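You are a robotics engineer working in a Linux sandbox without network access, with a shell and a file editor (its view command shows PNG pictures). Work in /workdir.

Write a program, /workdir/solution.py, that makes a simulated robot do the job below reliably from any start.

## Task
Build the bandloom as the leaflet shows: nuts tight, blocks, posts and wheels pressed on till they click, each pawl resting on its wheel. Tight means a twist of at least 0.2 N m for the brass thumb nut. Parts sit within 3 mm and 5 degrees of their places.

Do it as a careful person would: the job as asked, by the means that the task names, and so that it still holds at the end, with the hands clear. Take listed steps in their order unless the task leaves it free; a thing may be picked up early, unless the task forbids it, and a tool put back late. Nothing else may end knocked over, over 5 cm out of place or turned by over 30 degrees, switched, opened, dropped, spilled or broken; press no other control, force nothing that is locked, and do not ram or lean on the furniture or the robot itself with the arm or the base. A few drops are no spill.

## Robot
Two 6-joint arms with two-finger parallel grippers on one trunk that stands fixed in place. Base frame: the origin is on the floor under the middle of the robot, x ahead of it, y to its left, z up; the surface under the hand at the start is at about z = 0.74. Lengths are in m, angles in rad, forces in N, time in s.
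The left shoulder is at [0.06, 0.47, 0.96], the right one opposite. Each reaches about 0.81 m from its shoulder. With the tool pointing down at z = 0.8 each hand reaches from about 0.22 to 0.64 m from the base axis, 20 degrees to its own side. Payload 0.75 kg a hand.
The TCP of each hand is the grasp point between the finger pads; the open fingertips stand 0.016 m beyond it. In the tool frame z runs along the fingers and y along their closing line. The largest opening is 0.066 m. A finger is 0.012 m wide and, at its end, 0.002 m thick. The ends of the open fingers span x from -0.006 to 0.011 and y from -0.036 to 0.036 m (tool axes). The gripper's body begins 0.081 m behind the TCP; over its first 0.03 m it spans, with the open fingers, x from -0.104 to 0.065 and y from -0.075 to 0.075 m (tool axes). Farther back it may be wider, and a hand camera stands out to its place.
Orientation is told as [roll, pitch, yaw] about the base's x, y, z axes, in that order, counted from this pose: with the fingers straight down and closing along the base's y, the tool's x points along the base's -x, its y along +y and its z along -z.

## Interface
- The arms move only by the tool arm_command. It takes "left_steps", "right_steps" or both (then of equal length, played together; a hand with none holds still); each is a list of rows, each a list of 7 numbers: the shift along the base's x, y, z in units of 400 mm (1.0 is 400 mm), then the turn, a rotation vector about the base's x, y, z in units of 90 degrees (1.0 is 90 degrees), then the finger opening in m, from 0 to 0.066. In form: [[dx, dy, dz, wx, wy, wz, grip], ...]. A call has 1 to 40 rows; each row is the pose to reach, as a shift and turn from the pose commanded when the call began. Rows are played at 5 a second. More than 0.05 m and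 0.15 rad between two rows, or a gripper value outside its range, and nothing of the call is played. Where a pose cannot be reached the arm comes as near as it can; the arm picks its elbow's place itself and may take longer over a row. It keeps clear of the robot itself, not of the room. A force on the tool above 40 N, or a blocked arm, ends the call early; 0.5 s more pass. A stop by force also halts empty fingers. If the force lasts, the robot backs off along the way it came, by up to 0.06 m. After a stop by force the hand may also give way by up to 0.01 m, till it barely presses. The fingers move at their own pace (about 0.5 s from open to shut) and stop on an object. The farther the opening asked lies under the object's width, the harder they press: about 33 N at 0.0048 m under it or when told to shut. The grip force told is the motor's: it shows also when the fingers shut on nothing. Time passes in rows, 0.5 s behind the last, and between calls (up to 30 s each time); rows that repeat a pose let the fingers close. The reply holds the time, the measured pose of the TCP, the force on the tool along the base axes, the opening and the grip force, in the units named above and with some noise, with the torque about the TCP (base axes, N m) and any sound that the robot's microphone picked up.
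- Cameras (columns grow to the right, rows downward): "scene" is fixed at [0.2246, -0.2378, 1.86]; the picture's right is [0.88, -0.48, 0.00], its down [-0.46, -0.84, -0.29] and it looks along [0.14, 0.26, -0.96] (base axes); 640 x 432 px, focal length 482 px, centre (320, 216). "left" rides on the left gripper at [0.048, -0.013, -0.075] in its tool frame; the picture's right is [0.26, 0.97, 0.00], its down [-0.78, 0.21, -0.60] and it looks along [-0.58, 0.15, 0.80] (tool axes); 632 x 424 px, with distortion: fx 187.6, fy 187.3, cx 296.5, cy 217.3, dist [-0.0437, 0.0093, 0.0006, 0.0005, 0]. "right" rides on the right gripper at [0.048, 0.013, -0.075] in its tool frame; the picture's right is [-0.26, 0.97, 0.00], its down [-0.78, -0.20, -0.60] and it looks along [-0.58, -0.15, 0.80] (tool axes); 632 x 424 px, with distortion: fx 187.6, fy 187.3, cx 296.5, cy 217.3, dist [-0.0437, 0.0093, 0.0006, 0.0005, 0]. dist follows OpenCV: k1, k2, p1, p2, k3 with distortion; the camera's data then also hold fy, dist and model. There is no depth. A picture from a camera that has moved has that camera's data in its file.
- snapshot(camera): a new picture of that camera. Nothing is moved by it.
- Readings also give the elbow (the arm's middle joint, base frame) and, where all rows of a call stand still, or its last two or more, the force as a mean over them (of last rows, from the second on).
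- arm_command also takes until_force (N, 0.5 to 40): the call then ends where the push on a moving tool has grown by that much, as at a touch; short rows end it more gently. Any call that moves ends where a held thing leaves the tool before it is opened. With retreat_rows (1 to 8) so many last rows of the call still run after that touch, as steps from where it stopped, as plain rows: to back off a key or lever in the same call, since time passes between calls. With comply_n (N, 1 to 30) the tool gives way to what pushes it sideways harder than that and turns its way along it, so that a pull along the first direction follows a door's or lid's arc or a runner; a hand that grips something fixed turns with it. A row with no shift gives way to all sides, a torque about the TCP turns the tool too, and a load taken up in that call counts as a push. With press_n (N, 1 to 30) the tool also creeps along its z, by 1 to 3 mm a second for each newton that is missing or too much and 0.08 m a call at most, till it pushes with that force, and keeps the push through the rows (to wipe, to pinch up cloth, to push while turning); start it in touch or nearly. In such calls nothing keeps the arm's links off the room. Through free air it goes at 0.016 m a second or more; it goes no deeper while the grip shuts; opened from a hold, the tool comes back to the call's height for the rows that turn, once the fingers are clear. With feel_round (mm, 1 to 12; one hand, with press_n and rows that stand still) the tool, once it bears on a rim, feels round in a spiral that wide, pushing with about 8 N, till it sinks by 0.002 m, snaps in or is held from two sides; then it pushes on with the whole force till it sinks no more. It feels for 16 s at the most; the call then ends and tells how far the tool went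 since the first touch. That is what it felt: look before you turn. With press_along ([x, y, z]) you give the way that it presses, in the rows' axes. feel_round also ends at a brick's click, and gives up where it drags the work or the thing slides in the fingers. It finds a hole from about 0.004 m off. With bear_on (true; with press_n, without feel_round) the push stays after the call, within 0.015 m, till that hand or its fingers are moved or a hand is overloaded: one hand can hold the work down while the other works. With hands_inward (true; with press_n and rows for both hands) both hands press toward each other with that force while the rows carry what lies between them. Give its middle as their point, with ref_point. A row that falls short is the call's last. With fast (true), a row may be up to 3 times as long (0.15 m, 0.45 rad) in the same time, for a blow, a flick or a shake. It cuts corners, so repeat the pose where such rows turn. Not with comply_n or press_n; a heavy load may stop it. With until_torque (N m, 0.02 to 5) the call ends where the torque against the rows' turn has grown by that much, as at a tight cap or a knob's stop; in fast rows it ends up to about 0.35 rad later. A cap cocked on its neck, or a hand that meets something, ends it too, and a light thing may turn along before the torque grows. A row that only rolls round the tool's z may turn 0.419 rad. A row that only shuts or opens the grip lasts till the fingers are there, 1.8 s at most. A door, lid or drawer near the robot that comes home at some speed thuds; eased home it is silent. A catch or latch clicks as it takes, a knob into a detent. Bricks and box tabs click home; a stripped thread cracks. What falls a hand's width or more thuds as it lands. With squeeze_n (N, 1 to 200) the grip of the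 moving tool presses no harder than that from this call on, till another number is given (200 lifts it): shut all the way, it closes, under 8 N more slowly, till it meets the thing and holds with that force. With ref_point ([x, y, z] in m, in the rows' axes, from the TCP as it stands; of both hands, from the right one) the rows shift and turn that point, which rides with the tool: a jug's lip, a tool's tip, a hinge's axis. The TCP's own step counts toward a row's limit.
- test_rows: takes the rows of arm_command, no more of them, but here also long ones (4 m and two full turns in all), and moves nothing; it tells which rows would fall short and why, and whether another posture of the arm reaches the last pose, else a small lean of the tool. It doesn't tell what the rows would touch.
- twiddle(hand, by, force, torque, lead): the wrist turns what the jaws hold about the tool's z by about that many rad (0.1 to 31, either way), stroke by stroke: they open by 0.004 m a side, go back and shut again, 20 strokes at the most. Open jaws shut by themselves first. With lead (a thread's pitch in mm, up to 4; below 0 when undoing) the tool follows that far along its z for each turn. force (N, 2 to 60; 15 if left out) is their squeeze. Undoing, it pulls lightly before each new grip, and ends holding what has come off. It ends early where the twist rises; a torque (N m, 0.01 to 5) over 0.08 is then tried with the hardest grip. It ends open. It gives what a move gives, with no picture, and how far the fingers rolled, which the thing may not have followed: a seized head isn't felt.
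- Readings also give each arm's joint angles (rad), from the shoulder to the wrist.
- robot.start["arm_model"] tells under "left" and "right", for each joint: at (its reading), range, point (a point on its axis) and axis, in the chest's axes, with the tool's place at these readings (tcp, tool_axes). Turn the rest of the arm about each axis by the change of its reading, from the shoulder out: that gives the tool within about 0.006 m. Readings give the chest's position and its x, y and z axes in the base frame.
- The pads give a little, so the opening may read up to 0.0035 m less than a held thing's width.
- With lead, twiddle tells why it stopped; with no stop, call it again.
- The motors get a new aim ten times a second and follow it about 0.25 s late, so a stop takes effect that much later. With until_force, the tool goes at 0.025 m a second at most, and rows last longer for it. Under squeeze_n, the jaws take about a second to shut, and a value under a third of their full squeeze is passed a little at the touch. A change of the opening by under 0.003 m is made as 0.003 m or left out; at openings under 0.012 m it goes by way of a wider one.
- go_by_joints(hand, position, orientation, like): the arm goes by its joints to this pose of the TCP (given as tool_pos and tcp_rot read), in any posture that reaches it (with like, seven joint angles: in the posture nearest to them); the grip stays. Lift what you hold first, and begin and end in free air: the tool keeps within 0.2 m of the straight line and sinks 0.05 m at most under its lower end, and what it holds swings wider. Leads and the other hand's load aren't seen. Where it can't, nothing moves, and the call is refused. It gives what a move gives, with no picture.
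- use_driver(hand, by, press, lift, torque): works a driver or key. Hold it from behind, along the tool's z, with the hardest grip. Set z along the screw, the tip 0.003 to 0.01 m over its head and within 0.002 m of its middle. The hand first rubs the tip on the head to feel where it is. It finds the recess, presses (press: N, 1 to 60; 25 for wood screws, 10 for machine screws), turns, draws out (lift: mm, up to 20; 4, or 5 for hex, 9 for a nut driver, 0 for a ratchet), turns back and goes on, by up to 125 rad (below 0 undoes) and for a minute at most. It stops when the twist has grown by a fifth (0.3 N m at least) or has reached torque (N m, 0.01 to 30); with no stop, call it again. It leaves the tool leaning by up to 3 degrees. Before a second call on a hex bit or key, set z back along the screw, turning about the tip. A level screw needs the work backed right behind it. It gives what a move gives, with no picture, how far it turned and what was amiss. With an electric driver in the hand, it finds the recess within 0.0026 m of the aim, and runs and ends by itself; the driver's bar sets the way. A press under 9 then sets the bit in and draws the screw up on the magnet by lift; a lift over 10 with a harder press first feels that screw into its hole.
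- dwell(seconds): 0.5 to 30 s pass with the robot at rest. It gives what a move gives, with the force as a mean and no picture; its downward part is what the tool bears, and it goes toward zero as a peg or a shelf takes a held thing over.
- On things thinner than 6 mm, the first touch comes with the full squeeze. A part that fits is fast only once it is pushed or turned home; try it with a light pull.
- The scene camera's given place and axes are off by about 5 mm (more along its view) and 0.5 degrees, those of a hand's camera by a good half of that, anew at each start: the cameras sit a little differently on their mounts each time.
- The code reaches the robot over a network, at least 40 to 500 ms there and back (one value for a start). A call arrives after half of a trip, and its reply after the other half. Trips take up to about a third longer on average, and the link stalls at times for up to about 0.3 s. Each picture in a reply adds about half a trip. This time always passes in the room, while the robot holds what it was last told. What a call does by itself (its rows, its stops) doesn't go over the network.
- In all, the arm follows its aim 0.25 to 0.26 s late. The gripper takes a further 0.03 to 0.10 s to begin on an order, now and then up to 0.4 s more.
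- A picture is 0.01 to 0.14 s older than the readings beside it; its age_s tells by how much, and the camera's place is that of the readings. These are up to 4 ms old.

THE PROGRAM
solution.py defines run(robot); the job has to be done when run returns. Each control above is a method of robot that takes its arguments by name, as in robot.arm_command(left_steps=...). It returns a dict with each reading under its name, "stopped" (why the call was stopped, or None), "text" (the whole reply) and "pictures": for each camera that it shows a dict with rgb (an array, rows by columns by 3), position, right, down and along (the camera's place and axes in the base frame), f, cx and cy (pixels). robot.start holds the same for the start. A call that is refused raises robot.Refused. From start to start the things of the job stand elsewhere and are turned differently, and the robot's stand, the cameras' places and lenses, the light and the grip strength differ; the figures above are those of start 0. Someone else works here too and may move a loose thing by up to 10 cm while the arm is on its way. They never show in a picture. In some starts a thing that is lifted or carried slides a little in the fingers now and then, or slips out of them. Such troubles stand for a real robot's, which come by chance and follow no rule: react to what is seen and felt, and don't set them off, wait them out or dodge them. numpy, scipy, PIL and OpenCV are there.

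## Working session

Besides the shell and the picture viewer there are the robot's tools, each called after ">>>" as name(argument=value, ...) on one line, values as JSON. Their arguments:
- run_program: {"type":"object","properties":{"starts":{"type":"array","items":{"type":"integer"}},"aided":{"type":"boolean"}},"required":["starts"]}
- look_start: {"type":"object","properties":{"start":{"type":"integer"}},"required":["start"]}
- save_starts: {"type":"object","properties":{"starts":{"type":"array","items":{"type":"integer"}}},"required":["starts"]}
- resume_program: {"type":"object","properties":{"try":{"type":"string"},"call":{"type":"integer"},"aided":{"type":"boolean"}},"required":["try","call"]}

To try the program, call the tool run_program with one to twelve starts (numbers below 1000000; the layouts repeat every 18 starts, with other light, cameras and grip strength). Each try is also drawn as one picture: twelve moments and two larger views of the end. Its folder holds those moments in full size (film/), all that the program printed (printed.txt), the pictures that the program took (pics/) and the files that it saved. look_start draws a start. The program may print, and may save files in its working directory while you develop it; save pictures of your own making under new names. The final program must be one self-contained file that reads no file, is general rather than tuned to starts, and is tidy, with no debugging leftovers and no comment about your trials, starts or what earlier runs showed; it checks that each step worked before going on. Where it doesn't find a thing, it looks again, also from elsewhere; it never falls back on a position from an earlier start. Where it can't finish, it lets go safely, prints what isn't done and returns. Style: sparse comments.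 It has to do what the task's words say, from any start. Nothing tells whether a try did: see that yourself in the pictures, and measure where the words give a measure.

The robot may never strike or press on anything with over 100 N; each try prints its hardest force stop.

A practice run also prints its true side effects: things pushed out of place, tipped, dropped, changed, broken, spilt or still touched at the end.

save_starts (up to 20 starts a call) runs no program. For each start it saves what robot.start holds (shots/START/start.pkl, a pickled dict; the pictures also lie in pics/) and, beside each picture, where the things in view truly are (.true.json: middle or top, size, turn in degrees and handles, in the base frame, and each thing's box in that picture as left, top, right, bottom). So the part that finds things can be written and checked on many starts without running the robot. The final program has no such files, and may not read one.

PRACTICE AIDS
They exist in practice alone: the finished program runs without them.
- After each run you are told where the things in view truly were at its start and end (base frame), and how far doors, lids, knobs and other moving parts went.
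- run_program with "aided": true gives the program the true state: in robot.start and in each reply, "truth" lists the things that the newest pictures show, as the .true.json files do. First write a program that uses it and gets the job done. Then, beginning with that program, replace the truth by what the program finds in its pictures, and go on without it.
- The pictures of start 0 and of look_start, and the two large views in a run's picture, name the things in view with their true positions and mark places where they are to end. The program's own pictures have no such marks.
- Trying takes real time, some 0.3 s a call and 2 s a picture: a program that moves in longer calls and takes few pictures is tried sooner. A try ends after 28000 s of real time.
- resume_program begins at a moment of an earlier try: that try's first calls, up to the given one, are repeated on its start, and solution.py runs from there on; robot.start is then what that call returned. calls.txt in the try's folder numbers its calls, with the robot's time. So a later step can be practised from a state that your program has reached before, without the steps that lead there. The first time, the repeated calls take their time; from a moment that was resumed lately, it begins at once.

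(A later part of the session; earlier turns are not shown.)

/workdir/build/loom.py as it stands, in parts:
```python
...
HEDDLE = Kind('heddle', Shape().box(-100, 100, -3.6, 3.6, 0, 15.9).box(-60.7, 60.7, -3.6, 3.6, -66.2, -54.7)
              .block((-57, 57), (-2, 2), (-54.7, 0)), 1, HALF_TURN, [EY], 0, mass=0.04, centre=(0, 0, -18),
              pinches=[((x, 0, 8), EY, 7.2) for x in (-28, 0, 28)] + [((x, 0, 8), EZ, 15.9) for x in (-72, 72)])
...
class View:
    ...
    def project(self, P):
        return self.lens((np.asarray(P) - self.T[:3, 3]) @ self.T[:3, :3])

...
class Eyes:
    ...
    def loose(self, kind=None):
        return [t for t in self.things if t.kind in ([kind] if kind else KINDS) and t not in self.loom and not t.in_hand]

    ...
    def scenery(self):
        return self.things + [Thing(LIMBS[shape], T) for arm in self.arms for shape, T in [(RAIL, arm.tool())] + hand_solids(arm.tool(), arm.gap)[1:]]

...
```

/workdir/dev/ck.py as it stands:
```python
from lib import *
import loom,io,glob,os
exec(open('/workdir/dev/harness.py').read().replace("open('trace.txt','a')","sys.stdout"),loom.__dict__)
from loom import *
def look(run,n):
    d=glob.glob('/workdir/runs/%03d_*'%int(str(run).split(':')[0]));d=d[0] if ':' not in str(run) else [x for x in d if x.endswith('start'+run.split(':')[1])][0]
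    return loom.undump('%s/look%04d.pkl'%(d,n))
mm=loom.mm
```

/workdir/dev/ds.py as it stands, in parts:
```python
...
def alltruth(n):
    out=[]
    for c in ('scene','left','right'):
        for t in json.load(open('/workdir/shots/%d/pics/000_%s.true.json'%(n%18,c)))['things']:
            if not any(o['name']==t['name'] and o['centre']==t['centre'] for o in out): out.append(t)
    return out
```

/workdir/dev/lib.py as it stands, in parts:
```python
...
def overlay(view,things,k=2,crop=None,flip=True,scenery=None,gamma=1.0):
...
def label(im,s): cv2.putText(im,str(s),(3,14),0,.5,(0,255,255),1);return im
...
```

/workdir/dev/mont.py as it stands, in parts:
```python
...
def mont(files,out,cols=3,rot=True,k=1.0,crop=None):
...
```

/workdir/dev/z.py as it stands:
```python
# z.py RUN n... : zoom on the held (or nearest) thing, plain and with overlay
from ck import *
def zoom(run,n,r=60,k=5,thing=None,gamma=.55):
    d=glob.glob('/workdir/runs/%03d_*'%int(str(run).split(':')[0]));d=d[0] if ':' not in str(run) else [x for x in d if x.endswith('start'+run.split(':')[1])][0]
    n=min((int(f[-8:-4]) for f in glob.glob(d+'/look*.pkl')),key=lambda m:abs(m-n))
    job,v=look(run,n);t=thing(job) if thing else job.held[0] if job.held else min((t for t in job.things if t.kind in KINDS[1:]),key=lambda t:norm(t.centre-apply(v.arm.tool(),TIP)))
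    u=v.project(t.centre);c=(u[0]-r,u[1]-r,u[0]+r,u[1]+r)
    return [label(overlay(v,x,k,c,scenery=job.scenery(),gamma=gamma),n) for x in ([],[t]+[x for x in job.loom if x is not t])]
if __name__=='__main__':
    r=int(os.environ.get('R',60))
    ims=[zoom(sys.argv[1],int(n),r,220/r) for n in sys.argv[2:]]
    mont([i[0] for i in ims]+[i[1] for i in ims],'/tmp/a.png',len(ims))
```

```bash
cd /workdir/dev; python - <<'E'
from ds import *
for n in (2,4,5): print(n,[(t['centre'],t['tilt']) for t in alltruth(n) if 'nut' in t['name']])
E
cat > zz.py <<'E'
# zz.py RUN:start:n ... : zoom around the tool tip, plain and overlaid
from z import *
r=int(os.environ.get('R',70));ims=[]
for a in sys.argv[1:]:
    run,s,n=a.split(':');ims.append(zoom(run+':'+s,int(n),r,int(os.environ.get('W',300))/2/r,gamma=.75))
mont([i[0] for i in ims]+[i[1] for i in ims],'/tmp/a.png',len(ims))
E
python zz.py 39:4:279 39:4:288 39:4:295 39:5:391 39:5:400 39:2:556
```

```text
2 [([0.373, 0.28, 0.756], 0), ([0.355, 0.405, 0.749], 14)]
4 [([0.329, 0.152, 0.756], 0), ([0.383, 0.243, 0.756], 0)]
5 [([0.352, 0.129, 0.756], 0), ([0.3, 0.35, 0.747], 0)]
```

View /tmp/a.png

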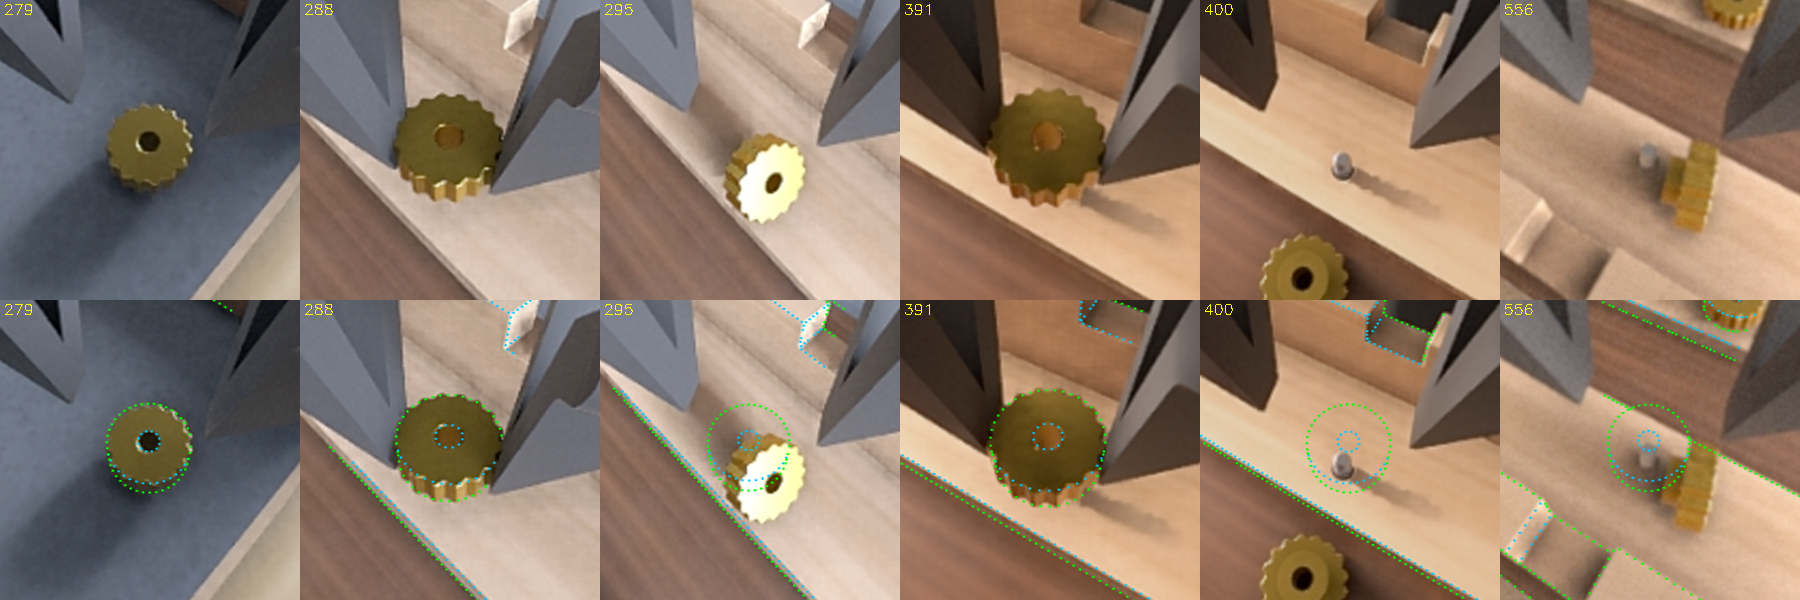

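```bash
cd /workdir; for s in 0 1 2 3 4 5; do echo "-- $s"; awk '/plan nut/{f=1} /placed nut|GAVE|plan brace/{f=0} f' runs/039_start$s/trace.txt | grep -E "close|hold |tap|placed|spiral|felt" | sed -E 's/ +/ /g' | awk '{ if($2=="close") printf "\n%s gap %s:", $1,$13; else if($2=="hold") printf " h(%s %s %s)",$3,$4,$5; else if($2=="placed") printf " => %s fit %s",$5,$9; else printf " %s[%s %s %s]",substr($2,1,1),$3,$4,$5}'; echo; done | grep -v '^$' | cut -c1-330
```

```text
-- 0
[79] gap 23.9: h(0.5 0.7 0.6) h(-0.4 0.1 0.8)
[98] gap 11.0: h(-1.0 -0.5 -0.7) h(0.1 -0.1 0.7)
[114] gap 30.8: h(1.3 1.1 -0.9) h(-0.0 -0.1 -0.1)
[172] gap gap: h(-0.6 0.5 -0.3) h(-0.1 0.2 -0.2) h(0.1 0.0 -0.2) t[-0.5 0.7 11.7] t[-0.0 0.9 3.3] t[-0.6 1.6 1.7] => 0.8 fit 0.67 =[checkpoint 187 placed]
[208] gap gap: h(0.1 0.5 -0.0) h(0.1 0.1 -0.2) h(-0.0 0.0 0.0) t[1.4 0.4 20.8] h(0.1 -0.3 -0.1) s[-0.4 -0.8 13.6] t[2.0 -0.6 11.6] h(-0.8 -0.2 -0.8) f[-0.4 -0.9 8.7] t[0.6 -0.8 3.6] t[0.7 -0.5 3.5] => 0.5 fit 0.65 =[checkpoint 228 placed]
[247] gap 23.9: h(-2.2 0.5 0.2) h(-0.0 0.3 1.2) h(-0.9 0.2 1.3) t[1.2 0.9 5.6] t[1.0 1.2 4.5] => 5.8 fit 0.62
[449] gap 25.8: h(0.3 0.5 0.4) h(0.4 0.2 -0.4)
[460] gap 13.7: h(1.2 -0.6 -0.7) h(0.2 -0.2 -0.2)
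[474] gap 25.8: h(0.1 0.6 -0.3) h(-0.1 0.0 0.1) h(-0.1 -0.1 0.2) t[0.8 -1.2 5.1] t[1.2 -0.6 4.8] => 5.4 fit 0.62
-- 1
[119] gap 25.9: h(-0.2 -0.1 0.4) h(-0.3 -0.4 0.1)
[136] gap 7.6: h(-1.0 -0.6 0.5) h(-0.1 -0.5 0.7)
[181] gap gap: h(-0.3 -1.2 0.7) h(1.6 0.3 -1.2) h(1.5 -0.2 0.9) t[-0.5 -0.5 15.3] t[0.8 0.3 9.6] t[1.8 1.7 8.0] h(1.3 -0.3 -0.1) s[-1.3 1.0 9.7] t[-0.7 1.7 9.5] h(1.5 -0.3 -1.0) f[-32.7 7.5 10.0] t[-6.4 14.3 8.9] h(2.1 0.2 -0.7) t[1.5 3.1 9.1] h(1.6 0.4 -0.7) s[-0.4 -0.4 9.9] t[2.0 -0.6 8.8] h(1.9 -0.5 -1.2) f[-4.2 9.5 5.2] t[-0
[582] gap gap: h(1.9 -1.0 0.1) h(0.1 0.0 -0.1) h(-0.0 0.0 0.0) t[-1.4 -0.5 13.0] t[-1.0 -0.7 4.8] t[-1.0 -0.5 4.3] => 3.3 fit 0.67 =[checkpoint 597 placed]
[617] gap 25.9: h(1.7 -0.4 2.0) h(0.1 -0.3 0.2) h(-0.3 0.1 0.7) t[-0.2 -0.7 8.1] t[1.5 0.7 7.7] => 5.9 fit 0.15
[1374] gap 12.7:
-- 2
[74] gap 25.9: h(0.3 0.7 0.5) h(-0.1 0.3 0.3)
[93] gap 10.9: h(0.3 -0.0 0.1) h(-0.1 0.0 -0.2)
[110] gap 26.9: h(-1.0 0.5 -2.7) h(0.2 -0.1 -0.0)
[121] gap 13.1: h(0.4 -0.0 -0.9) h(0.1 0.0 -0.2)
[133] gap 26.9: h(-0.5 0.5 -1.9) h(0.6 -0.1 -2.0)
[144] gap 12.8: h(-0.0 0.0 -0.4) h(-0.2 0.1 0.2)
[155] gap 26.9: h(-0.5 0.6 -1.3) h(-0.1 0.1 -0.4)
[173] gap 10.9: h(1.2 0.4 -3.2) h(0.0 0.1 0.0)
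[185] gap 26.9: h(0.3 -0.0 0.2) h(-0.2 -0.0 -0.1)
[197] gap 10.9: h(-0.2 0.5 -0.9) h(0.0 0.0 -0.0)
[208] gap 26.9: h(1.2 -0.2 -0.3) h(0.0 0.1 -0.0)
[220] gap 11.2: h(0.2 0.5 0.3) h(-0.3 0.1 0.4)
[273] gap gap: h(0.3 0.4 0.3) h(0.1 0.4 -0.6) h(0.1 -0.1 -0.1) t[0.2 -0.1 15.0] t[0.8 0.4 10.6] t[0.5 0.8 10.3] h(0.1 -0.1 -0.0) s[-0.7 0.2 3.2] t[0.8 0.2 1.3] => 0.8 fit 0.63 =[checkpoint 291 placed]
[303] gap gap: h(-0.0 0.5 0.1) h(0.2 0.2 -0.2) h(-0.1 -0.0 0.1) t[-1.4 -1.6 13.1] t[0.3 -0.2 8.7] t[0.6 -0.9 7.0] h(-0.2 -1.1 -0.6) s[1.1 1.4 7.7] t[1.4 -1.4 7.3] h(-0.9 0.4 -0.7) f[-1.6 0.6 1.1] => 0.5 fit 0.69 =[checkpoint 323 placed]
[337] gap 25.9: h(-1.9 0.7 0.4) h(0.3 -0.1 0.3) h(-0.3 0.0 0.4) t[-0.0 -1.3 9.1] t[0.8 1.7 8.7] h(0.1 0.2 0.2) s[0.5 -0.4 4.8] t[2.2 -2.1 4.6] => 5.6 fit 0.50
[516] gap 25.6: h(0.1 0.3 1.0) h(-1.0 0.1 1.6)
[525] gap 25.6: h(-0.4 -0.2 1.4) h(-0.1 0.0 0.2)
[539] gap 25.3: h(-0.4 0.8 0.7) h(-0.6 0.2 0.9) h(-0.7 -0.0 1.2) t[0.5 0.5 6.3] t[0.9 1.1 6.1] => 6.1 fit 0.21
-- 3
[189] gap 25.0: h(-0.7 0.4 0.9) h(-0.6 0.4 0.6) h(-0.2 0.2 0.4) t[0.0 0.7 6.3] t[-0.1 1.5 3.9] => 5.4 fit 0.59
[346] gap 24.4: h(-0.2 0.8 -0.6) h(-0.8 0.1 1.1)
[355] gap 13.8: h(1.7 0.3 -1.3) h(0.1 0.1 -0.5)
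[368] gap 24.2: h(-0.7 0.6 -0.7) h(0.6 0.3 0.6) h(0.2 0.1 -0.2) t[-0.9 -1.2 4.3] t[-0.8 -0.9 4.0] => 5.6 fit 0.60
-- 4
[150] gap 25.9: h(-2.7 -0.4 0.2) h(-0.1 -0.1 0.2)
[165] gap 25.9: h(-1.1 -0.1 -0.7) h(-0.1 -0.3 0.1)
[181] gap 11.2: h(-0.8 0.5 0.9) h(-0.9 0.2 0.9)
[224] gap gap: h(0.3 -0.9 0.1) h(-0.1 0.0 -0.2) h(0.0 0.0 -0.1) t[-0.6 -0.5 12.8] t[-0.7 -0.8 9.9] h(0.1 -0.2 -0.1) s[-0.6 0.3 2.5] t[-0.2 -0.7 1.3] => 0.7 fit 0.73 =[checkpoint 241 placed]
[253] gap gap: h(0.6 -0.8 0.4) h(-0.1 0.1 -0.0) h(0.0 -0.0 0.0) t[0.3 -1.0 18.8] t[0.6 -1.6 17.1] h(1.0 0.2 -0.3) s[-1.9 0.5 10.6] t[-0.1 -2.8 5.1] t[0.1 -2.9 4.8] h(0.7 -0.2 -1.5) f[-2.1 -0.8 -0.2] => -0.0 fit 0.67 =[checkpoint 271 placed]
[282] gap 24.1: h(-0.4 -0.4 1.4) h(0.0 -0.0 0.4) h(-0.0 0.0 0.1) t[-0.2 0.3 7.2] t[0.7 1.0 7.1] => 6.3 fit 0.22
[876] gap 24.1: h(-0.8 -0.3 1.2) h(0.5 0.0 0.6) h(-0.1 0.1 0.0) t[0.1 0.9 5.5] t[-0.0 1.3 4.0] => 5.6 fit 0.54
-- 5
[70] gap 25.9: h(-1.6 0.4 -1.2) h(-0.3 0.2 0.5)
[87] gap 26.6: h(1.1 0.5 0.1) h(-0.7 0.0 3.8)
[105] gap 31.0: h(2.9 -0.2 -1.1) h(0.1 0.1 0.1)
[137] gap gap: h(-0.2 0.4 0.3) h(-0.0 0.1 -0.4) h(0.0 0.0 -0.0) t[0.2 -0.6 11.7] t[1.3 1.1 8.5] h(0.0 -0.0 -0.1) s[0.3 0.5 1.2] => 0.8 fit 0.68 =[checkpoint 153 placed]
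[164] gap gap: h(0.5 0.4 0.3)
[189] gap gap: h(0.3 0.4 0.4) h(0.3 0.2 2.6) h(-0.1 0.0 0.1) t[1.4 1.0 20.5] h(-0.1 -0.6 -0.2) s[2.9 2.9 22.0] t[2.9 1.3 22.3] h(-1.0 -0.1 -0.5) f[-2.2 -1.9 10.9] t[-0.3 -2.6 10.4] h(-0.4 0.5 -0.1) t[0.6 -2.5 3.7] t[0.8 -2.3 3.7] => 1.2 fit 0.68 =[checkpoint 216 placed]
[229] gap 24.1: h(-4.6 0.5 1.7) h(-0.4 0.3 1.2) h(-0.5 0.1 0.7) t[-0.5 0.7 7.5] t[-0.5 1.4 4.2] t[-0.5 1.5 4.1] => 5.1 fit 0.62
[385] gap 25.9: h(0.7 0.5 -0.1) h(-0.2 -0.1 0.4) h(-0.2 0.1 0.4) t[0.4 0.3 8.3] t[1.0 1.9 7.7] => 6.2 fit 0.11
```

```bash
cd /workdir/dev; cat > st.py <<'E'
# st.py RUN... : per kind, what the insertions looked like
import sys,glob,re,numpy as np,collections
R=collections.defaultdict(list)
for run in sys.argv[1:]:
  for d in sorted(glob.glob('/workdir/runs/%03d_*'%int(run))):
    s=d.split('start')[1];kind=None;n=0
    for l in open(d+'/trace.txt'):
        w=l.split()
        if len(w)<2: continue
        if w[1]=='plan': kind=w[2];n=0;h=np.zeros(3);tap=None
        elif w[1] in('spiral','felt'): n+=1;tap=w[2:5]
        elif w[1]=='tap': tap=w[2:5]
        elif w[1]=='placed' and tap: R[kind].append((s,w[0],n,[float(x) for x in tap],[float(x) for x in w[2:8]],float(w[8])))
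for k,l in R.items():
    ok=[x for x in l if x[5]>.4];t=np.array([x[3] for x in ok]);p=np.array([x[4] for x in ok])
    print('%-7s n %d searches'%(k,len(l)),''.join('%x'%min(15,x[2]) for x in l),'tap',np.median(t,0).round(1),t.std(0).round(1),'placed',np.median(p[:,:3],0).round(1),p[:,:3].std(0).round(1),'fit',np.percentile([x[5] for x in l],[10,50]).round(2),'| low:',' '.join('%s%s%.2f'%(x[0],x[1],x[5]) for x in l if x[5]<.45))
E
python st.py 39; cd ..;  grep -E "MISHAP|GAVE|lost|END|Error|REFUSED|ADRIFT|pop|thud|pla [0-9]|site|>>" runs/039_start1/trace.txt | cut -c1-110 | head -24
```

```text
plain   n 6 searches 041011 tap [0.  0.6 1.2] [0.9 0.8 0.3] placed [0.3 0.2 0.8] [0.8 0.3 0.1] fit [0.58 0.66] | low: 
eared   n 6 searches 202022 tap [-0.4 -0.6  2.3] [1.1 0.9 1.8] placed [-0.   0.2  0.5] [0.5 0.4 1.1] fit [0.66 0.68] | low: 
nut     n 11 searches 00010000000 tap [0.  1.2 4.1] [1.  1.3 0.3] placed [0.  0.3 5.6] [0.4 0.5 0.2] fit [0.15 0.54] | low: 1[632]0.15 2[556]0.21 4[295]0.22 5[400]0.11
brace   n 12 searches 101200000001 tap [ 0.3 -0.2  0.4] [0.9 0.9 1.4] placed [0.4 0.2 0. ] [0.3 0.5 0.2] fit [0.64 0.69] | low: 
beam    n 12 searches 001000000100 tap [0.4 0.2 0.2] [0.7 0.9 1.1] placed [-0.1 -0.4  0. ] [0.5 0.7 0.4] fit [0.67 0.72] | low: 
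block   n 21 searches 100212040001101012002 tap [ 0.1 -0.   3.1] [0.9 1.  1.5] placed [0.2 0.  0.1] [0.5 0.5 0.3] fit [0.52 0.6 ] | low: 2[1572]0.10
wheel   n 10 searches 0100200101 tap [ 0.4 -1.  -0.6] [0.9 0.8 0.6] placed [-1.  -1.7  0.4] [1.1 1.3 0.5] fit [0.41 0.5 ] | low: 0[1130]0.41 2[1700]0.41
pawl    n 11 searches 11220201111 tap [-0.1 -0.5  0.1] [0.5 1.  0.9] placed [-0.2 -0.7 -0.3] [0.3 1.  0.3] fit [0.33 0.65] | low: 1[2173]0.27 2[1823]0.33
post    n 11 searches 01100000101 tap [0.  0.  1.6] [0.9 0.5 1.1] placed [-0.4 -0.1  0. ] [0.5 0.2 0.2] fit [0.56 0.61] | low: 
bobbin  n 5 searches 00000 tap [ 0.  -0.4 -0.5] [0.7 0.5 1.4] placed [-0.6 -0.2  0.2] [0.6 0.6 0.1] fit [0.63 0.69] | low: 
heddle  n 5 searches 20000 tap [ 0.8 -0.3  5.1] [0.8 0.6 2.9] placed [0.2 0.1 0. ] [0.4 0.2 0.1] fit [0.62 0.71] | low: 
[62] pla 31 ear 25 hed 25 bea 28,27 bra 45,43 pos 28,5 whe 15,24 bob -25 blo 20,22,11,-1 nut 45,34 paw 39,22
[63] lost block [0.3239 0.1665 0.7547]
[71] lost bobbin [ 0.3264 -0.2594  0.7662]
[93] site 3.3836644778761116 0 -61 21 -30 20 0 stretch 6.96771254232112 1.8394424268575522 ['block']
[110] == checkpoint 109 site cpu 53
[110] site 3.3394340916749616 0 19 21 -50 10 0 stretch 6.960922659278515 1.0354733111312509 ['nut', 'pawl']
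[127] == checkpoint 126 site cpu 56
[127] site 2.8168995425818473 0 19 21 -50 10 0 stretch 7.596413214533728 1.2129387620381358 ['pawl']
[144] == checkpoint 143 site cpu 59
[144] site 2.0098225627113786 0 19 21 -50 10 0 stretch 7.206391103772058 1.1058617821676675 []
[156] == checkpoint 154 site cpu 62
[156] site 1.1861549155457498 -70 -76 8 0 0 0 stretch 1.1861549155457498 1.1861549155457498 []
[158] lost heddle [0.5549 0.3957 0.8007]
[161]   >> arm_command stopped in row 6 (left hand): the arm was blocked (hand on something outside); the comm
[161] MISHAP the left arm stopped: stopped in row 6 (left hand): the arm was blocked (hand on something outsid
[162]   >> arm_command  stops so far: 1
[163]   >> arm_command  stops so far: 1
[164]   >> go_by_joints  stops so far: 1
[165] lost plain side [0.4947 0.4914 0.7739]
[166]   >> arm_command  stops so far: 1
[168]   >> arm_command  stops so far: 1
[169]   >> arm_command  stops so far: 1
[171]   >> arm_command  stops so far: 1
[173]   >> arm_command  stops so far: 1
```

```bash
cd /workdir; sed -n '/^.144. site/,/^.182/p' runs/039_start1/trace.txt | grep -v "stops so far" | cut -c1-260; grep -E "MISHAP|GAVE|lost|END|Error|REFUSED|ADRIFT|pop|thud" runs/039_start1/trace.txt | sed -n '5,200p' | sed -E 's/\[ ?[-0-9. ]{10,}\]//; s/MISHAP the //;s/>> arm_command//' | cut -c1-50 | tr '\n' ' ' | cut -c1-3000
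```

```text
[144] site 2.0098225627113786 0 19 21 -50 10 0 stretch 7.206391103772058 1.1058617821676675 []
[147]   loom 185 0.69
[155]   loom fit 0.64 0.64 0.3 -0.1 -0.2 -0.2 -0.0 -12.8
[156]   loom 280 0.69
[156] == checkpoint 154 site cpu 62
[156] site 1.1861549155457498 -70 -76 8 0 0 0 stretch 1.1861549155457498 1.1861549155457498 []
[158]   loom fit 0.68 0.68 -0.2 2.0 -0.0 0.0 0.0 -1.2
[158] lost heddle [0.5549 0.3957 0.8007]
[161] MISHAP the left arm stopped: stopped in row 6 (left hand): the arm was blocked (hand on something outside); the commanded pose is now the measured one
[165]   loom fit 0.67 0.67 -0.0 0.1 -0.0 -0.0 0.0 0.2
[165] lost plain side [0.4947 0.4914 0.7739]
[173]   loom 190 0.39
[173]   loom 195 0.53
[173]   loom 140 0.29
[174] search ['plain side'] [0.4947 0.4914 0.7739] 0.10796983791826169 [(array([0.5096, 0.4652, 0.7741]), np.float64(0.37))]
[174] plan plain side 0.0 ['L13']
[176]   loom 146 0.34
[176]   seen -0.5 0.2 -0.6 -5.8 1.3 -1.3 fit 0.73
[178]   loom 88 0.41
[178]   seen -0.1 -0.3 0.2 0.4 -1.1 -1.1 fit 0.70
[181]   close left plain side miss 0.7 0.4 -0.2 -2.7 2.4 -1.0 gap 13.5 13.4 30.2
[165] lost plain side  [184]     heard: thud, thud, thud, thud / stops so [238] plain side does not go in [240] MISHAP no way for the right arm [277] lost beam  [310] lost beam  [328] ADRIFT left 0.4 -1.8 9.5 -5.5 -6.8 -0.3 [331] ADRIFT left -0.2 1.3 -9.0 -10.6 6.8 10.8 [346] lost brace  [371] lost brace  [402] lost eared side  [423] lost nut  [431] lost nut  [452] lost wheel  [482] lost post  [504] lost pawl  [525] lost post  [547] lost wheel  [601] lost brace  [767] nut does not come tight [770] lost block  [930] nut does not come tight [1060] nut does not come tight [1194] nut does not come tight [1329] nut does not come tight [1329] GAVE UP nut the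 nut does not come tight [1375] nut slipped out [1379] lost pawl  [1404] lost nut  [1416] nut is not where it was [1418] lost nut  [1429] nut is not where it was [1431] lost nut  [1442] nut is not where it was [1444] lost nut  [1469] nut is not where it was [1469] GAVE UP nut the nut is not where it was [1471] lost nut  [1554] ADRIFT right 8.7 -3.1 3.5 3.3 2.6 -1.7 [1725] beam does not go in [1827] MISHAP no way to move the block [1828] MISHAP no way to move the block [1829] MISHAP no way to move the block [1830] MISHAP no way to move the block [1831] MISHAP no way to move the block [1831] GAVE UP block no way to move the block [1832] MISHAP no way to move the block [1833] MISHAP no way to move the block [1834] MISHAP no way to move the block [1835] MISHAP no way to move the block [1836] MISHAP no way to move the block [1836] GAVE UP block no way to move the block [1837] MISHAP no way to move the block [1838] MISHAP no way to move the block [1839] MISHAP no way to move the block [1840] MISHAP no way to move the block [1841] MISHAP no way to move the block [1841] GAVE UP block no way to move the block [1844] wheel is not where it was [1846] lost wheel  [1871] wheel is not where it was [1873] lost wheel  [1896] wheel is not where it was [1898] lost wheel  [1922] wheel is not where it was [1924] lost wheel  [1934] wheel is not where it was [1934] GAVE UP wheel the wheel is not where it was [1936] lost wheel  [1946] wheel is not where it was [1948] lost wheel  [1972] wheel is not where it was [1974] lost wheel  [1984] wheel is not where it was [1986] lost wheel  [1997] wheel is not where it was [1999] lost wheel  [2010] wheel is not where it was [2010] GAVE UP wheel the wheel is not where it was [2012] lost wheel  [2044] fingers missed the pawl [2046] lost pawl  [2079] fingers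 missed the pawl [2081] lost pawl  [2106] pawl is not where it was [2108] lost pawl  [2221] fingers missed the pawl [2223] lost pawl  [2297] right arm stopped: stopped in row 5 (right  [2299] pawl slipped out [2300]     heard: thud, thud, thud / stops so far: [2303] lost wheel  [2333] lost post  [2354] lost pawl  [2426] pawl slipped out [2430] lost pawl  [2450] ADRIFT right -7.0 -5.7 2.7 -13.6 -0.2 7.5 [2491] MISHAP no pawl is to be found [2491] GAVE UP pawl no pawl is to be found [2584] fingers missed the post [2586] lost post  [2
```

View /workdir/runs/039_start1/film.png

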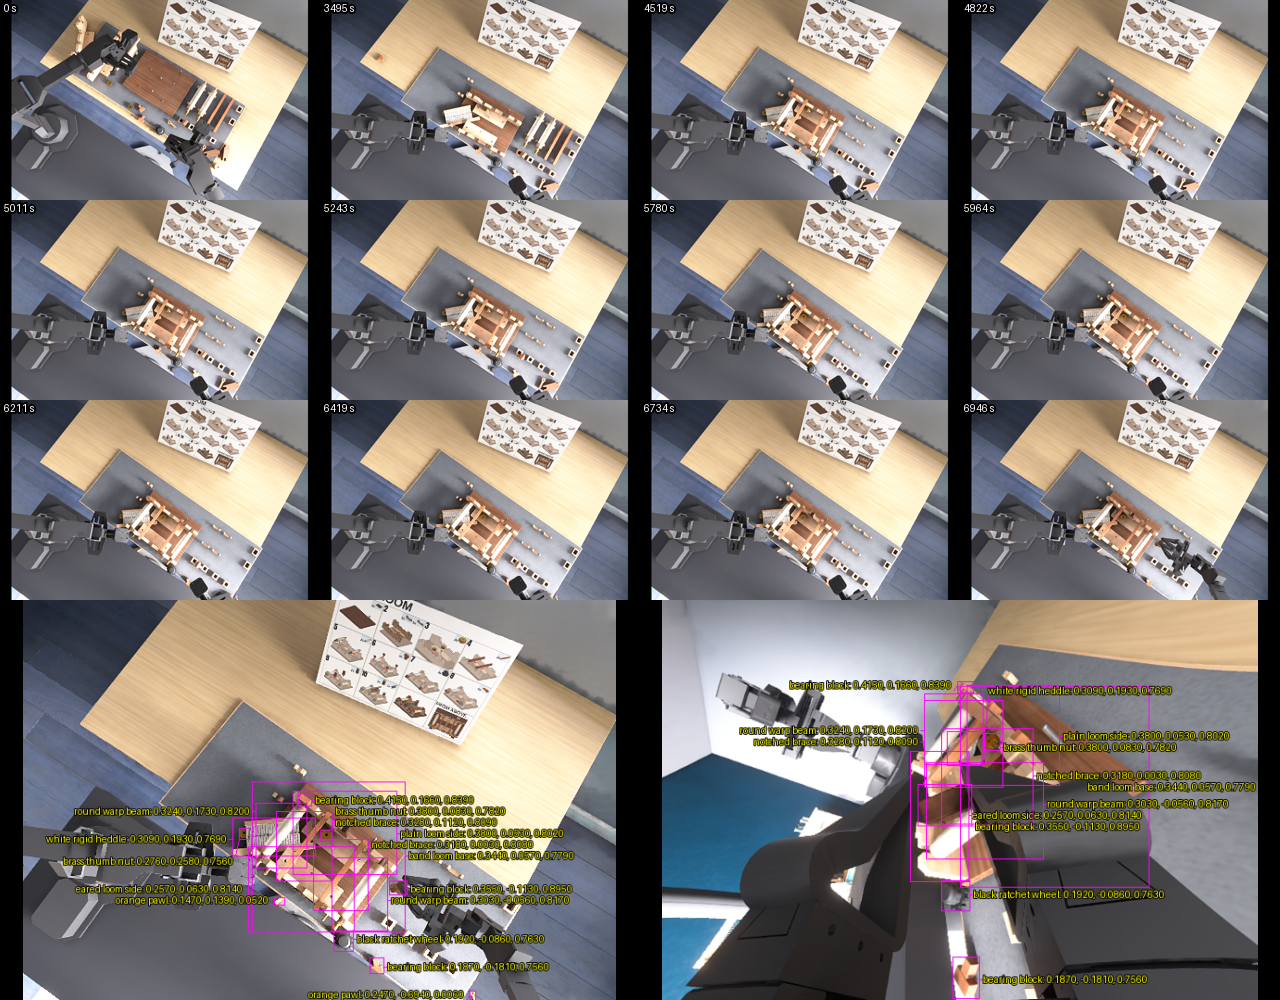

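```bash
cd /workdir/dev; ls ../runs/039_start1/pics | sed -n '1,400p' | grep scene | grep png | head -8 | tr '\n' ' '; python - <<'E'
from ck import *
job,v=look('39:1',156)
print([(t.kind.name,t.lost,round(t.fit,2)) for t in job.loose() if t.lost or t.fit<.4])
fs=sorted(glob.glob('/workdir/runs/039_start1/pics/*scene.png'))[:4]
h=next(t for t in job.things if t.kind is HEDDLE);u=job.scene.project(h.centre).astype(int)
ims=[cv2.resize(cv2.imread(f)[u[1]-60:u[1]+60,u[0]-70:u[0]+70],None,fx=3,fy=3,interpolation=cv2.INTER_CUBIC) for f in fs]
mont(ims,'/tmp/a.png',4)
E
```

```text
000_scene.png 003_scene.png 085_scene.png 094_scene.png 104_scene.png 1110_scene.png 119_scene.png 1245_scene.png [('heddle', np.True_, np.float64(0.14)), ('brace', np.False_, np.float64(0.0)), ('plain side', np.True_, np.float64(0.04)), ('nut', np.False_, np.float64(0.38)), ('block', np.False_, np.float64(0.0))]
```

View /tmp/a.png

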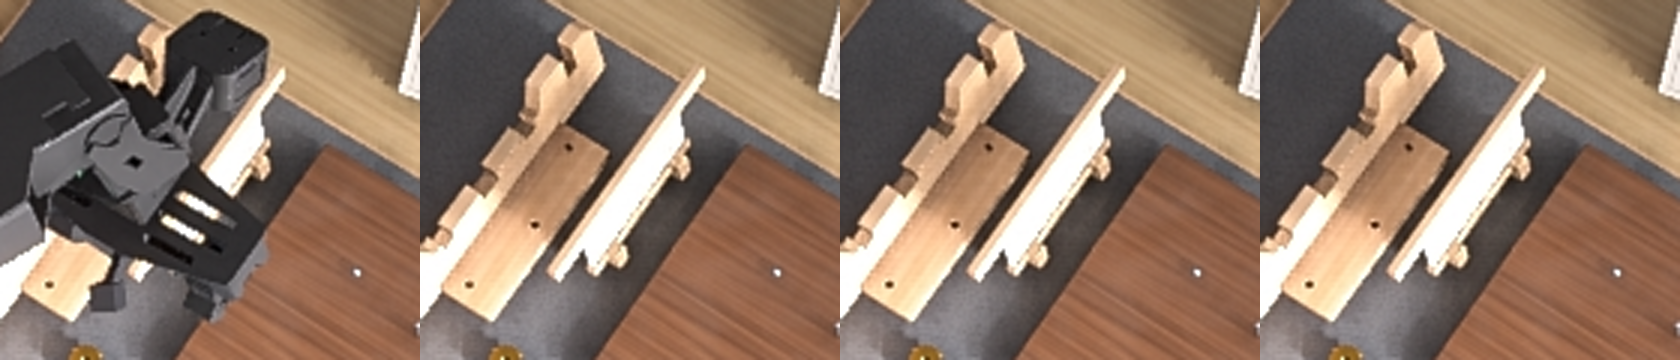

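```bash
cd /workdir/dev; cat > fv.py <<'E'
# fv.py RUN:start:n ... : whole hand pictures with everything overlaid
from ck import *
ims=[]
for a in sys.argv[1:]:
    run,s,n=a.split(':');d=glob.glob('/workdir/runs/%03d_start%s'%(int(run),s))[0]
    n=min((int(f[-8:-4]) for f in glob.glob(d+'/look*.pkl')),key=lambda m:abs(m-int(n)));job,v=look(run+':'+s,n)
    ims.append(label(overlay(v,job.things,float(os.environ.get('K',1.2)),scenery=job.scenery(),gamma=.9),n))
mont(ims,'/tmp/a.png',2)
E
python fv.py 39:1:147 39:1:156
```

```text
(no output)
```

View /tmp/a.png

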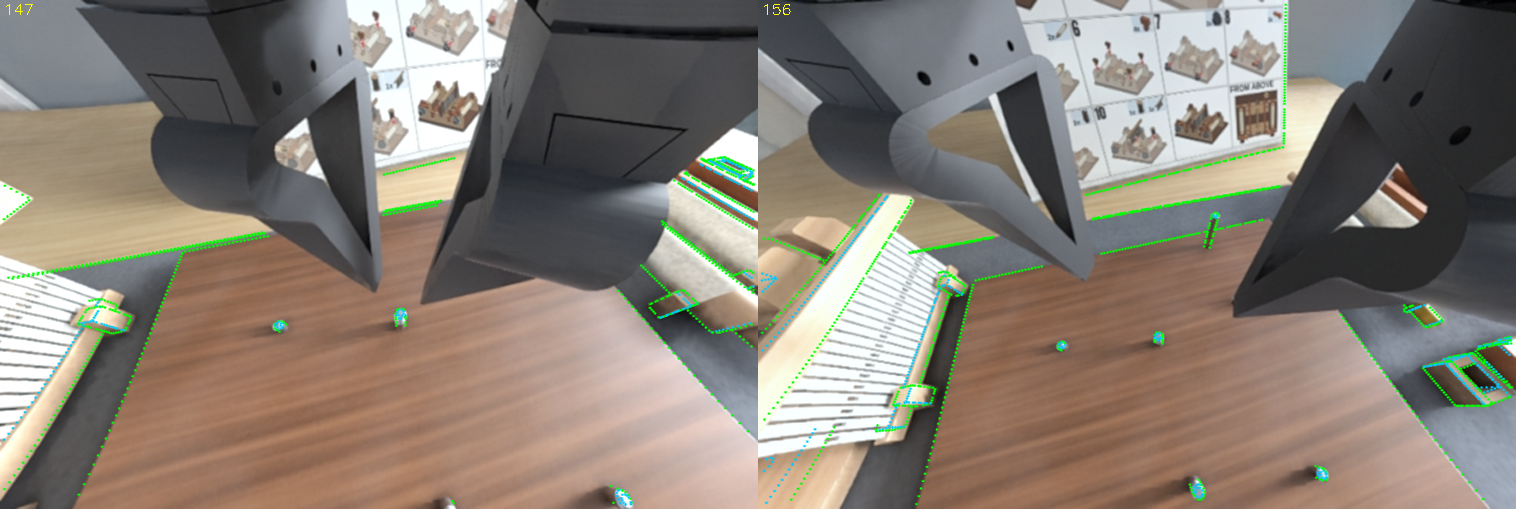

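```bash
cd /workdir; f() { sed -n "/^.$2\]/,/^.$3\]/p" runs/039_start$1/trace.txt | grep -v "  loom [0-9]" | cut -c1-120; }; awk '/^.15[4-7][0-9]\]|^.18[0-2][0-9]\]/' runs/039_start2/trace.txt | grep -v "  loom [0-9]" | cut -c1-110; cd dev; python zz.py 39:2:1558 39:2:1572 39:2:1806 39:2:1815 39:2:1823 39:0:1130
```

```text
[1540]   hold 0.2 0.0 -0.2 0.0 3.0 -9.6 fit 0.59
[1544]   hover -0.6 -0.2 8.1 0.1 0.1 -5.5
[1545]   tap -1.1 0.0 5.5 5.5 -2.9 -1.3 [-0.7 -1.4  3.4]
[1547]   hold -0.0 0.2 -0.1 -10.9 1.9 -8.5 fit 0.55
[1547]   spiral -2.1 0.0 6.0 9.7 -0.3 13.3 [ 5.8 -4.7  0.8]
[1548]   tap -0.3 1.4 5.8 8.9 -6.2 1.8 [ 1.2 -1.8 10.5]
[1549]   >> arm_command  the left tool went since the first touch: [0.0023, -0.001, -0.0034]
[1550]   hold 0.3 0.2 -0.3 -13.2 55.0 2.5 fit 0.62
[1550]   felt -0.5 1.1 2.2 14.5 40.6 -46.6 [-11.5  -0.8  10.3]
[1551]   tap 1.2 2.5 2.3 1.1 1.9 -8.2 [-11.5   1.1  12.6]
[1552]   hold 0.4 0.1 -0.4 -13.1 24.6 3.5 fit 0.58
[1553]   tap -2.4 6.9 6.6 18.2 3.6 -3.0 [-0.2 -2.5 -0.2]
[1554]   tap -2.9 7.6 12.2 28.6 3.0 4.5 [-3.3 -2.9 -2.1]
[1555]   tap -3.9 6.5 16.7 28.4 6.0 2.7 [-1.3 -1.  -1.5]
[1556]   tap -7.1 6.1 23.5 33.6 7.1 4.8 [ 0.  -1.3  1. ]
[1556] == checkpoint 1556 inserted block cpu 126
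[1557]   press 6 -7.1 -0.4 -4.5 [ 4.2 -2.7  1.1]
[1558]   press 10 -7.3 -0.9 -4.6 [ 3.  -2.5  2.9]
[1559]   press 14 -7.5 -1.0 -4.5 [ 4.1 -2.2  6.5]
[1560]   press 18 -7.6 -1.3 -4.5 [ 2.5 -1.9  6.3]
[1561]   press 22 -7.8 -2.0 -4.9 [-0.7 -1.5  7.5]
[1562]   press 26 -7.9 -1.9 -4.9 [ 1.8 -1.1 11.4]
[1563]   press 30 -8.0 -1.7 -5.0 [ 1.6 -1.8 15.3]
[1564]   press 34 -8.1 -1.7 -5.0 [ 1.1 -1.  16.9]
[1565]   press 38 -8.2 -1.7 -5.1 [ 1.4 -1.5 18.7]
[1566]   press 42 -8.2 -1.7 -5.1 [ 1.8 -1.  21.4]
[1567]   press 46 -8.3 -1.8 -5.2 [-0.1 -2.3 22.3]
[1568]   press 50 -8.4 -1.8 -4.9 [ 4.1 -2.2 27.8]
[1572]   placed 0.5 -3.2 -0.1 0.8 -28.7 -14.2 0.10
[1573] ADRIFT left 2.7 10.1 2.1 6.6 -23.7 0.5
[1801]   seen 0.5 0.1 -0.4 19.3 4.4 4.0 fit 0.69
[1805]   close right pawl miss -0.7 0.7 -0.3 -3.2 -2.1 -0.4 gap 7.4 8.4 33.1
[1807]   hold 2.4 -1.1 1.9 22.5 -9.0 -42.5 fit 0.67
[1807] == checkpoint 1806 holding pawl cpu 140
[1807] plan pawl 0.3 ['R7']
[1810]   hold 0.7 0.1 -0.4 -3.2 38.2 6.7 fit 0.69
[1812]   hold 0.4 0.1 -1.3 7.2 49.9 6.6 fit 0.71
[1816]   hover 0.6 -18.1 -0.4 0.1 0.5 -2.1
[1817]   tap -0.4 -13.9 -0.3 -2.1 0.8 1.4 [-0.1  5.  -1.7]
[1818]   tap -0.4 -8.5 -1.0 -5.5 1.3 3.5 [ 0.5  2.  -1.9]
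[1819]   tap -0.9 -4.3 -1.4 -1.3 -0.4 2.3 [-0.3  2.5 -1.5]
[1820]   tap -0.6 -2.5 -0.6 -5.1 -3.9 4.2 [ 0.  -2.2  0. ]
[1820] == checkpoint 1820 inserted pawl cpu 140
[1822]   >> arm_command  heard: thud
[1823]   placed -0.7 -0.4 0.8 6.5 11.0 -8.2 0.33
[1823] == checkpoint 1822 placed pawl cpu 141
[1826]   loom fit 0.76 0.76 -0.4 1.2 0.0 0.0 0.0 -7.1
[1826] plan post 3.0 ['R27', 'L16']
[1828]   seen -0.2 -2.1 -0.4 -10.2 -6.3 -7.3 fit 0.61
```

View /tmp/a.png

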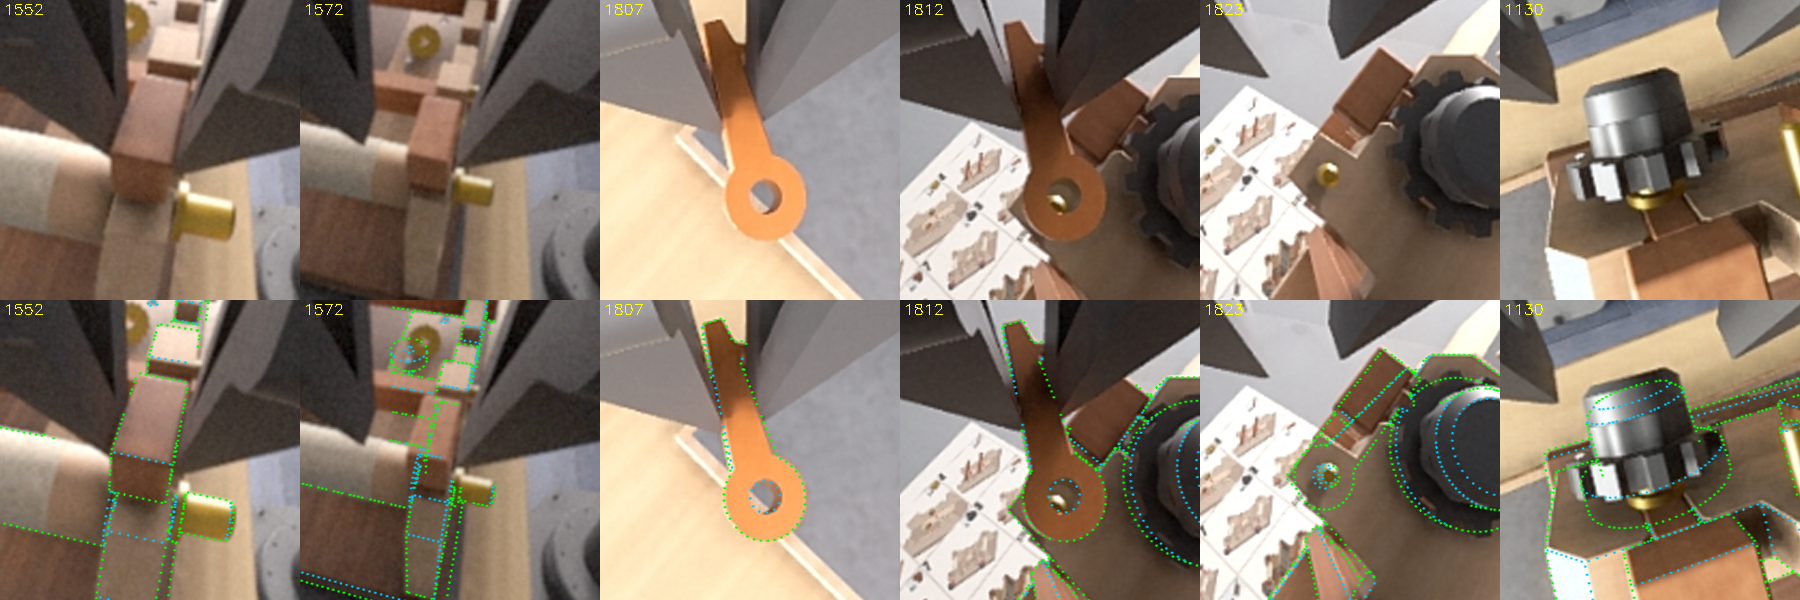

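```bash
cd /workdir/dev; cat > sq.py <<'E'
# sq.py RUN [kinds] : the depth left after each step of the insertions that needed a search
import sys,glob
for d in sorted(glob.glob('/workdir/runs/%03d_*'%int(sys.argv[1]))):
    s=d.split('start')[1];seq=[]
    if len(sys.argv)>3 and s in sys.argv[3].split(','): continue
    for l in open(d+'/trace.txt'):
        w=l.split()
        if len(w)<2: continue
        if w[1]=='plan': kind=w[2];seq=[]
        elif w[1] in('spiral','felt','tap','hover','last'): seq.append({'tap':'','hover':'h','last':'L'}.get(w[1],w[1][0].upper())+'%.0f'%(-float(w[3]) if kind in('wheel','pawl') else float(w[4])))
        elif (w[1]=='placed' or w[1]=='MISHAP') and seq:
            if sum(x[0] in 'SF' for x in seq)>=int(sys.argv[2]): print(s,w[0],kind,' '.join(seq)[:150],w[1][0])
            seq=[]
E
python sq.py 39 1 1 | sort -k3,3
```

```text
4 [1171] beam h32 26 26 S19 14 6 -1 p
0 [1015] block h20 18 S12 9 8 F3 3 p
0 [830] block h20 10 7 S4 3 p
2 [1424] block h19 12 8 8 S8 8 F4 4 p
2 [1572] block h19 17 S10 8 F6 6 h8 6 S6 6 F2 2 7 12 17 24 p
3 [796] block h19 12 8 6 S5 4 5 5 5 5 p
3 [850] block h19 13 8 7 S4 2 p
4 [1269] block h19 16 S10 1 p
4 [1373] block h19 19 S11 8 4 4 4 p
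5 [1172] block h19 17 S10 8 F3 3 3 4 4 5 p
5 [1319] block h19 16 S12 7 6 F4 4 p
0 [668] brace h24 15 10 9 S1 p
5 [1042] brace h22 15 10 9 S1 p
0 [229] eared h23 21 S14 12 F9 4 4 p
2 [324] eared h22 13 9 7 S8 7 F1 p
4 [272] eared h23 19 17 S11 5 5 F-0 p
5 [217] eared h22 20 S22 22 F11 10 h10 4 4 p
0 [1406] heddle h16 9 6 6 S5 5 F5 5 h6 4 6 p
2 [355] nut h14 9 9 S5 5 p
0 [1188] pawl h20 17 17 S12 9 5 0 p
0 [1234] pawl h19 16 16 S13 9 6 2 0 p
2 [1794] pawl h18 15 12 10 S8 7 S4 2 p
3 [1043] pawl h19 18 S16 18 S12 8 5 3 -0 p
4 [1552] pawl h18 15 12 11 S9 5 2 1 p
4 [1612] pawl h19 17 17 S15 11 6 4 3 p
5 [1467] pawl h19 15 15 S10 5 0 p
5 [1510] pawl h18 16 S16 13 8 3 -0 p
2 [292] plain h24 15 11 10 S3 1 p
4 [242] plain h22 13 10 S2 1 p
5 [154] plain h21 12 8 S1 p
0 [1333] post h14 6 5 S3 3 p
4 [1711] post h14 12 S6 2 4 p
5 [1615] post h14 12 S6 1 p
0 [1130] wheel h15 9 7 6 S5 3 p
3 [887] wheel h17 16 S14 11 9 7 S10 9 h11 6 1 p
4 [1497] wheel h17 13 13 S9 4 0 p
5 [1419] wheel h17 15 S14 11 8 4 2 p
```

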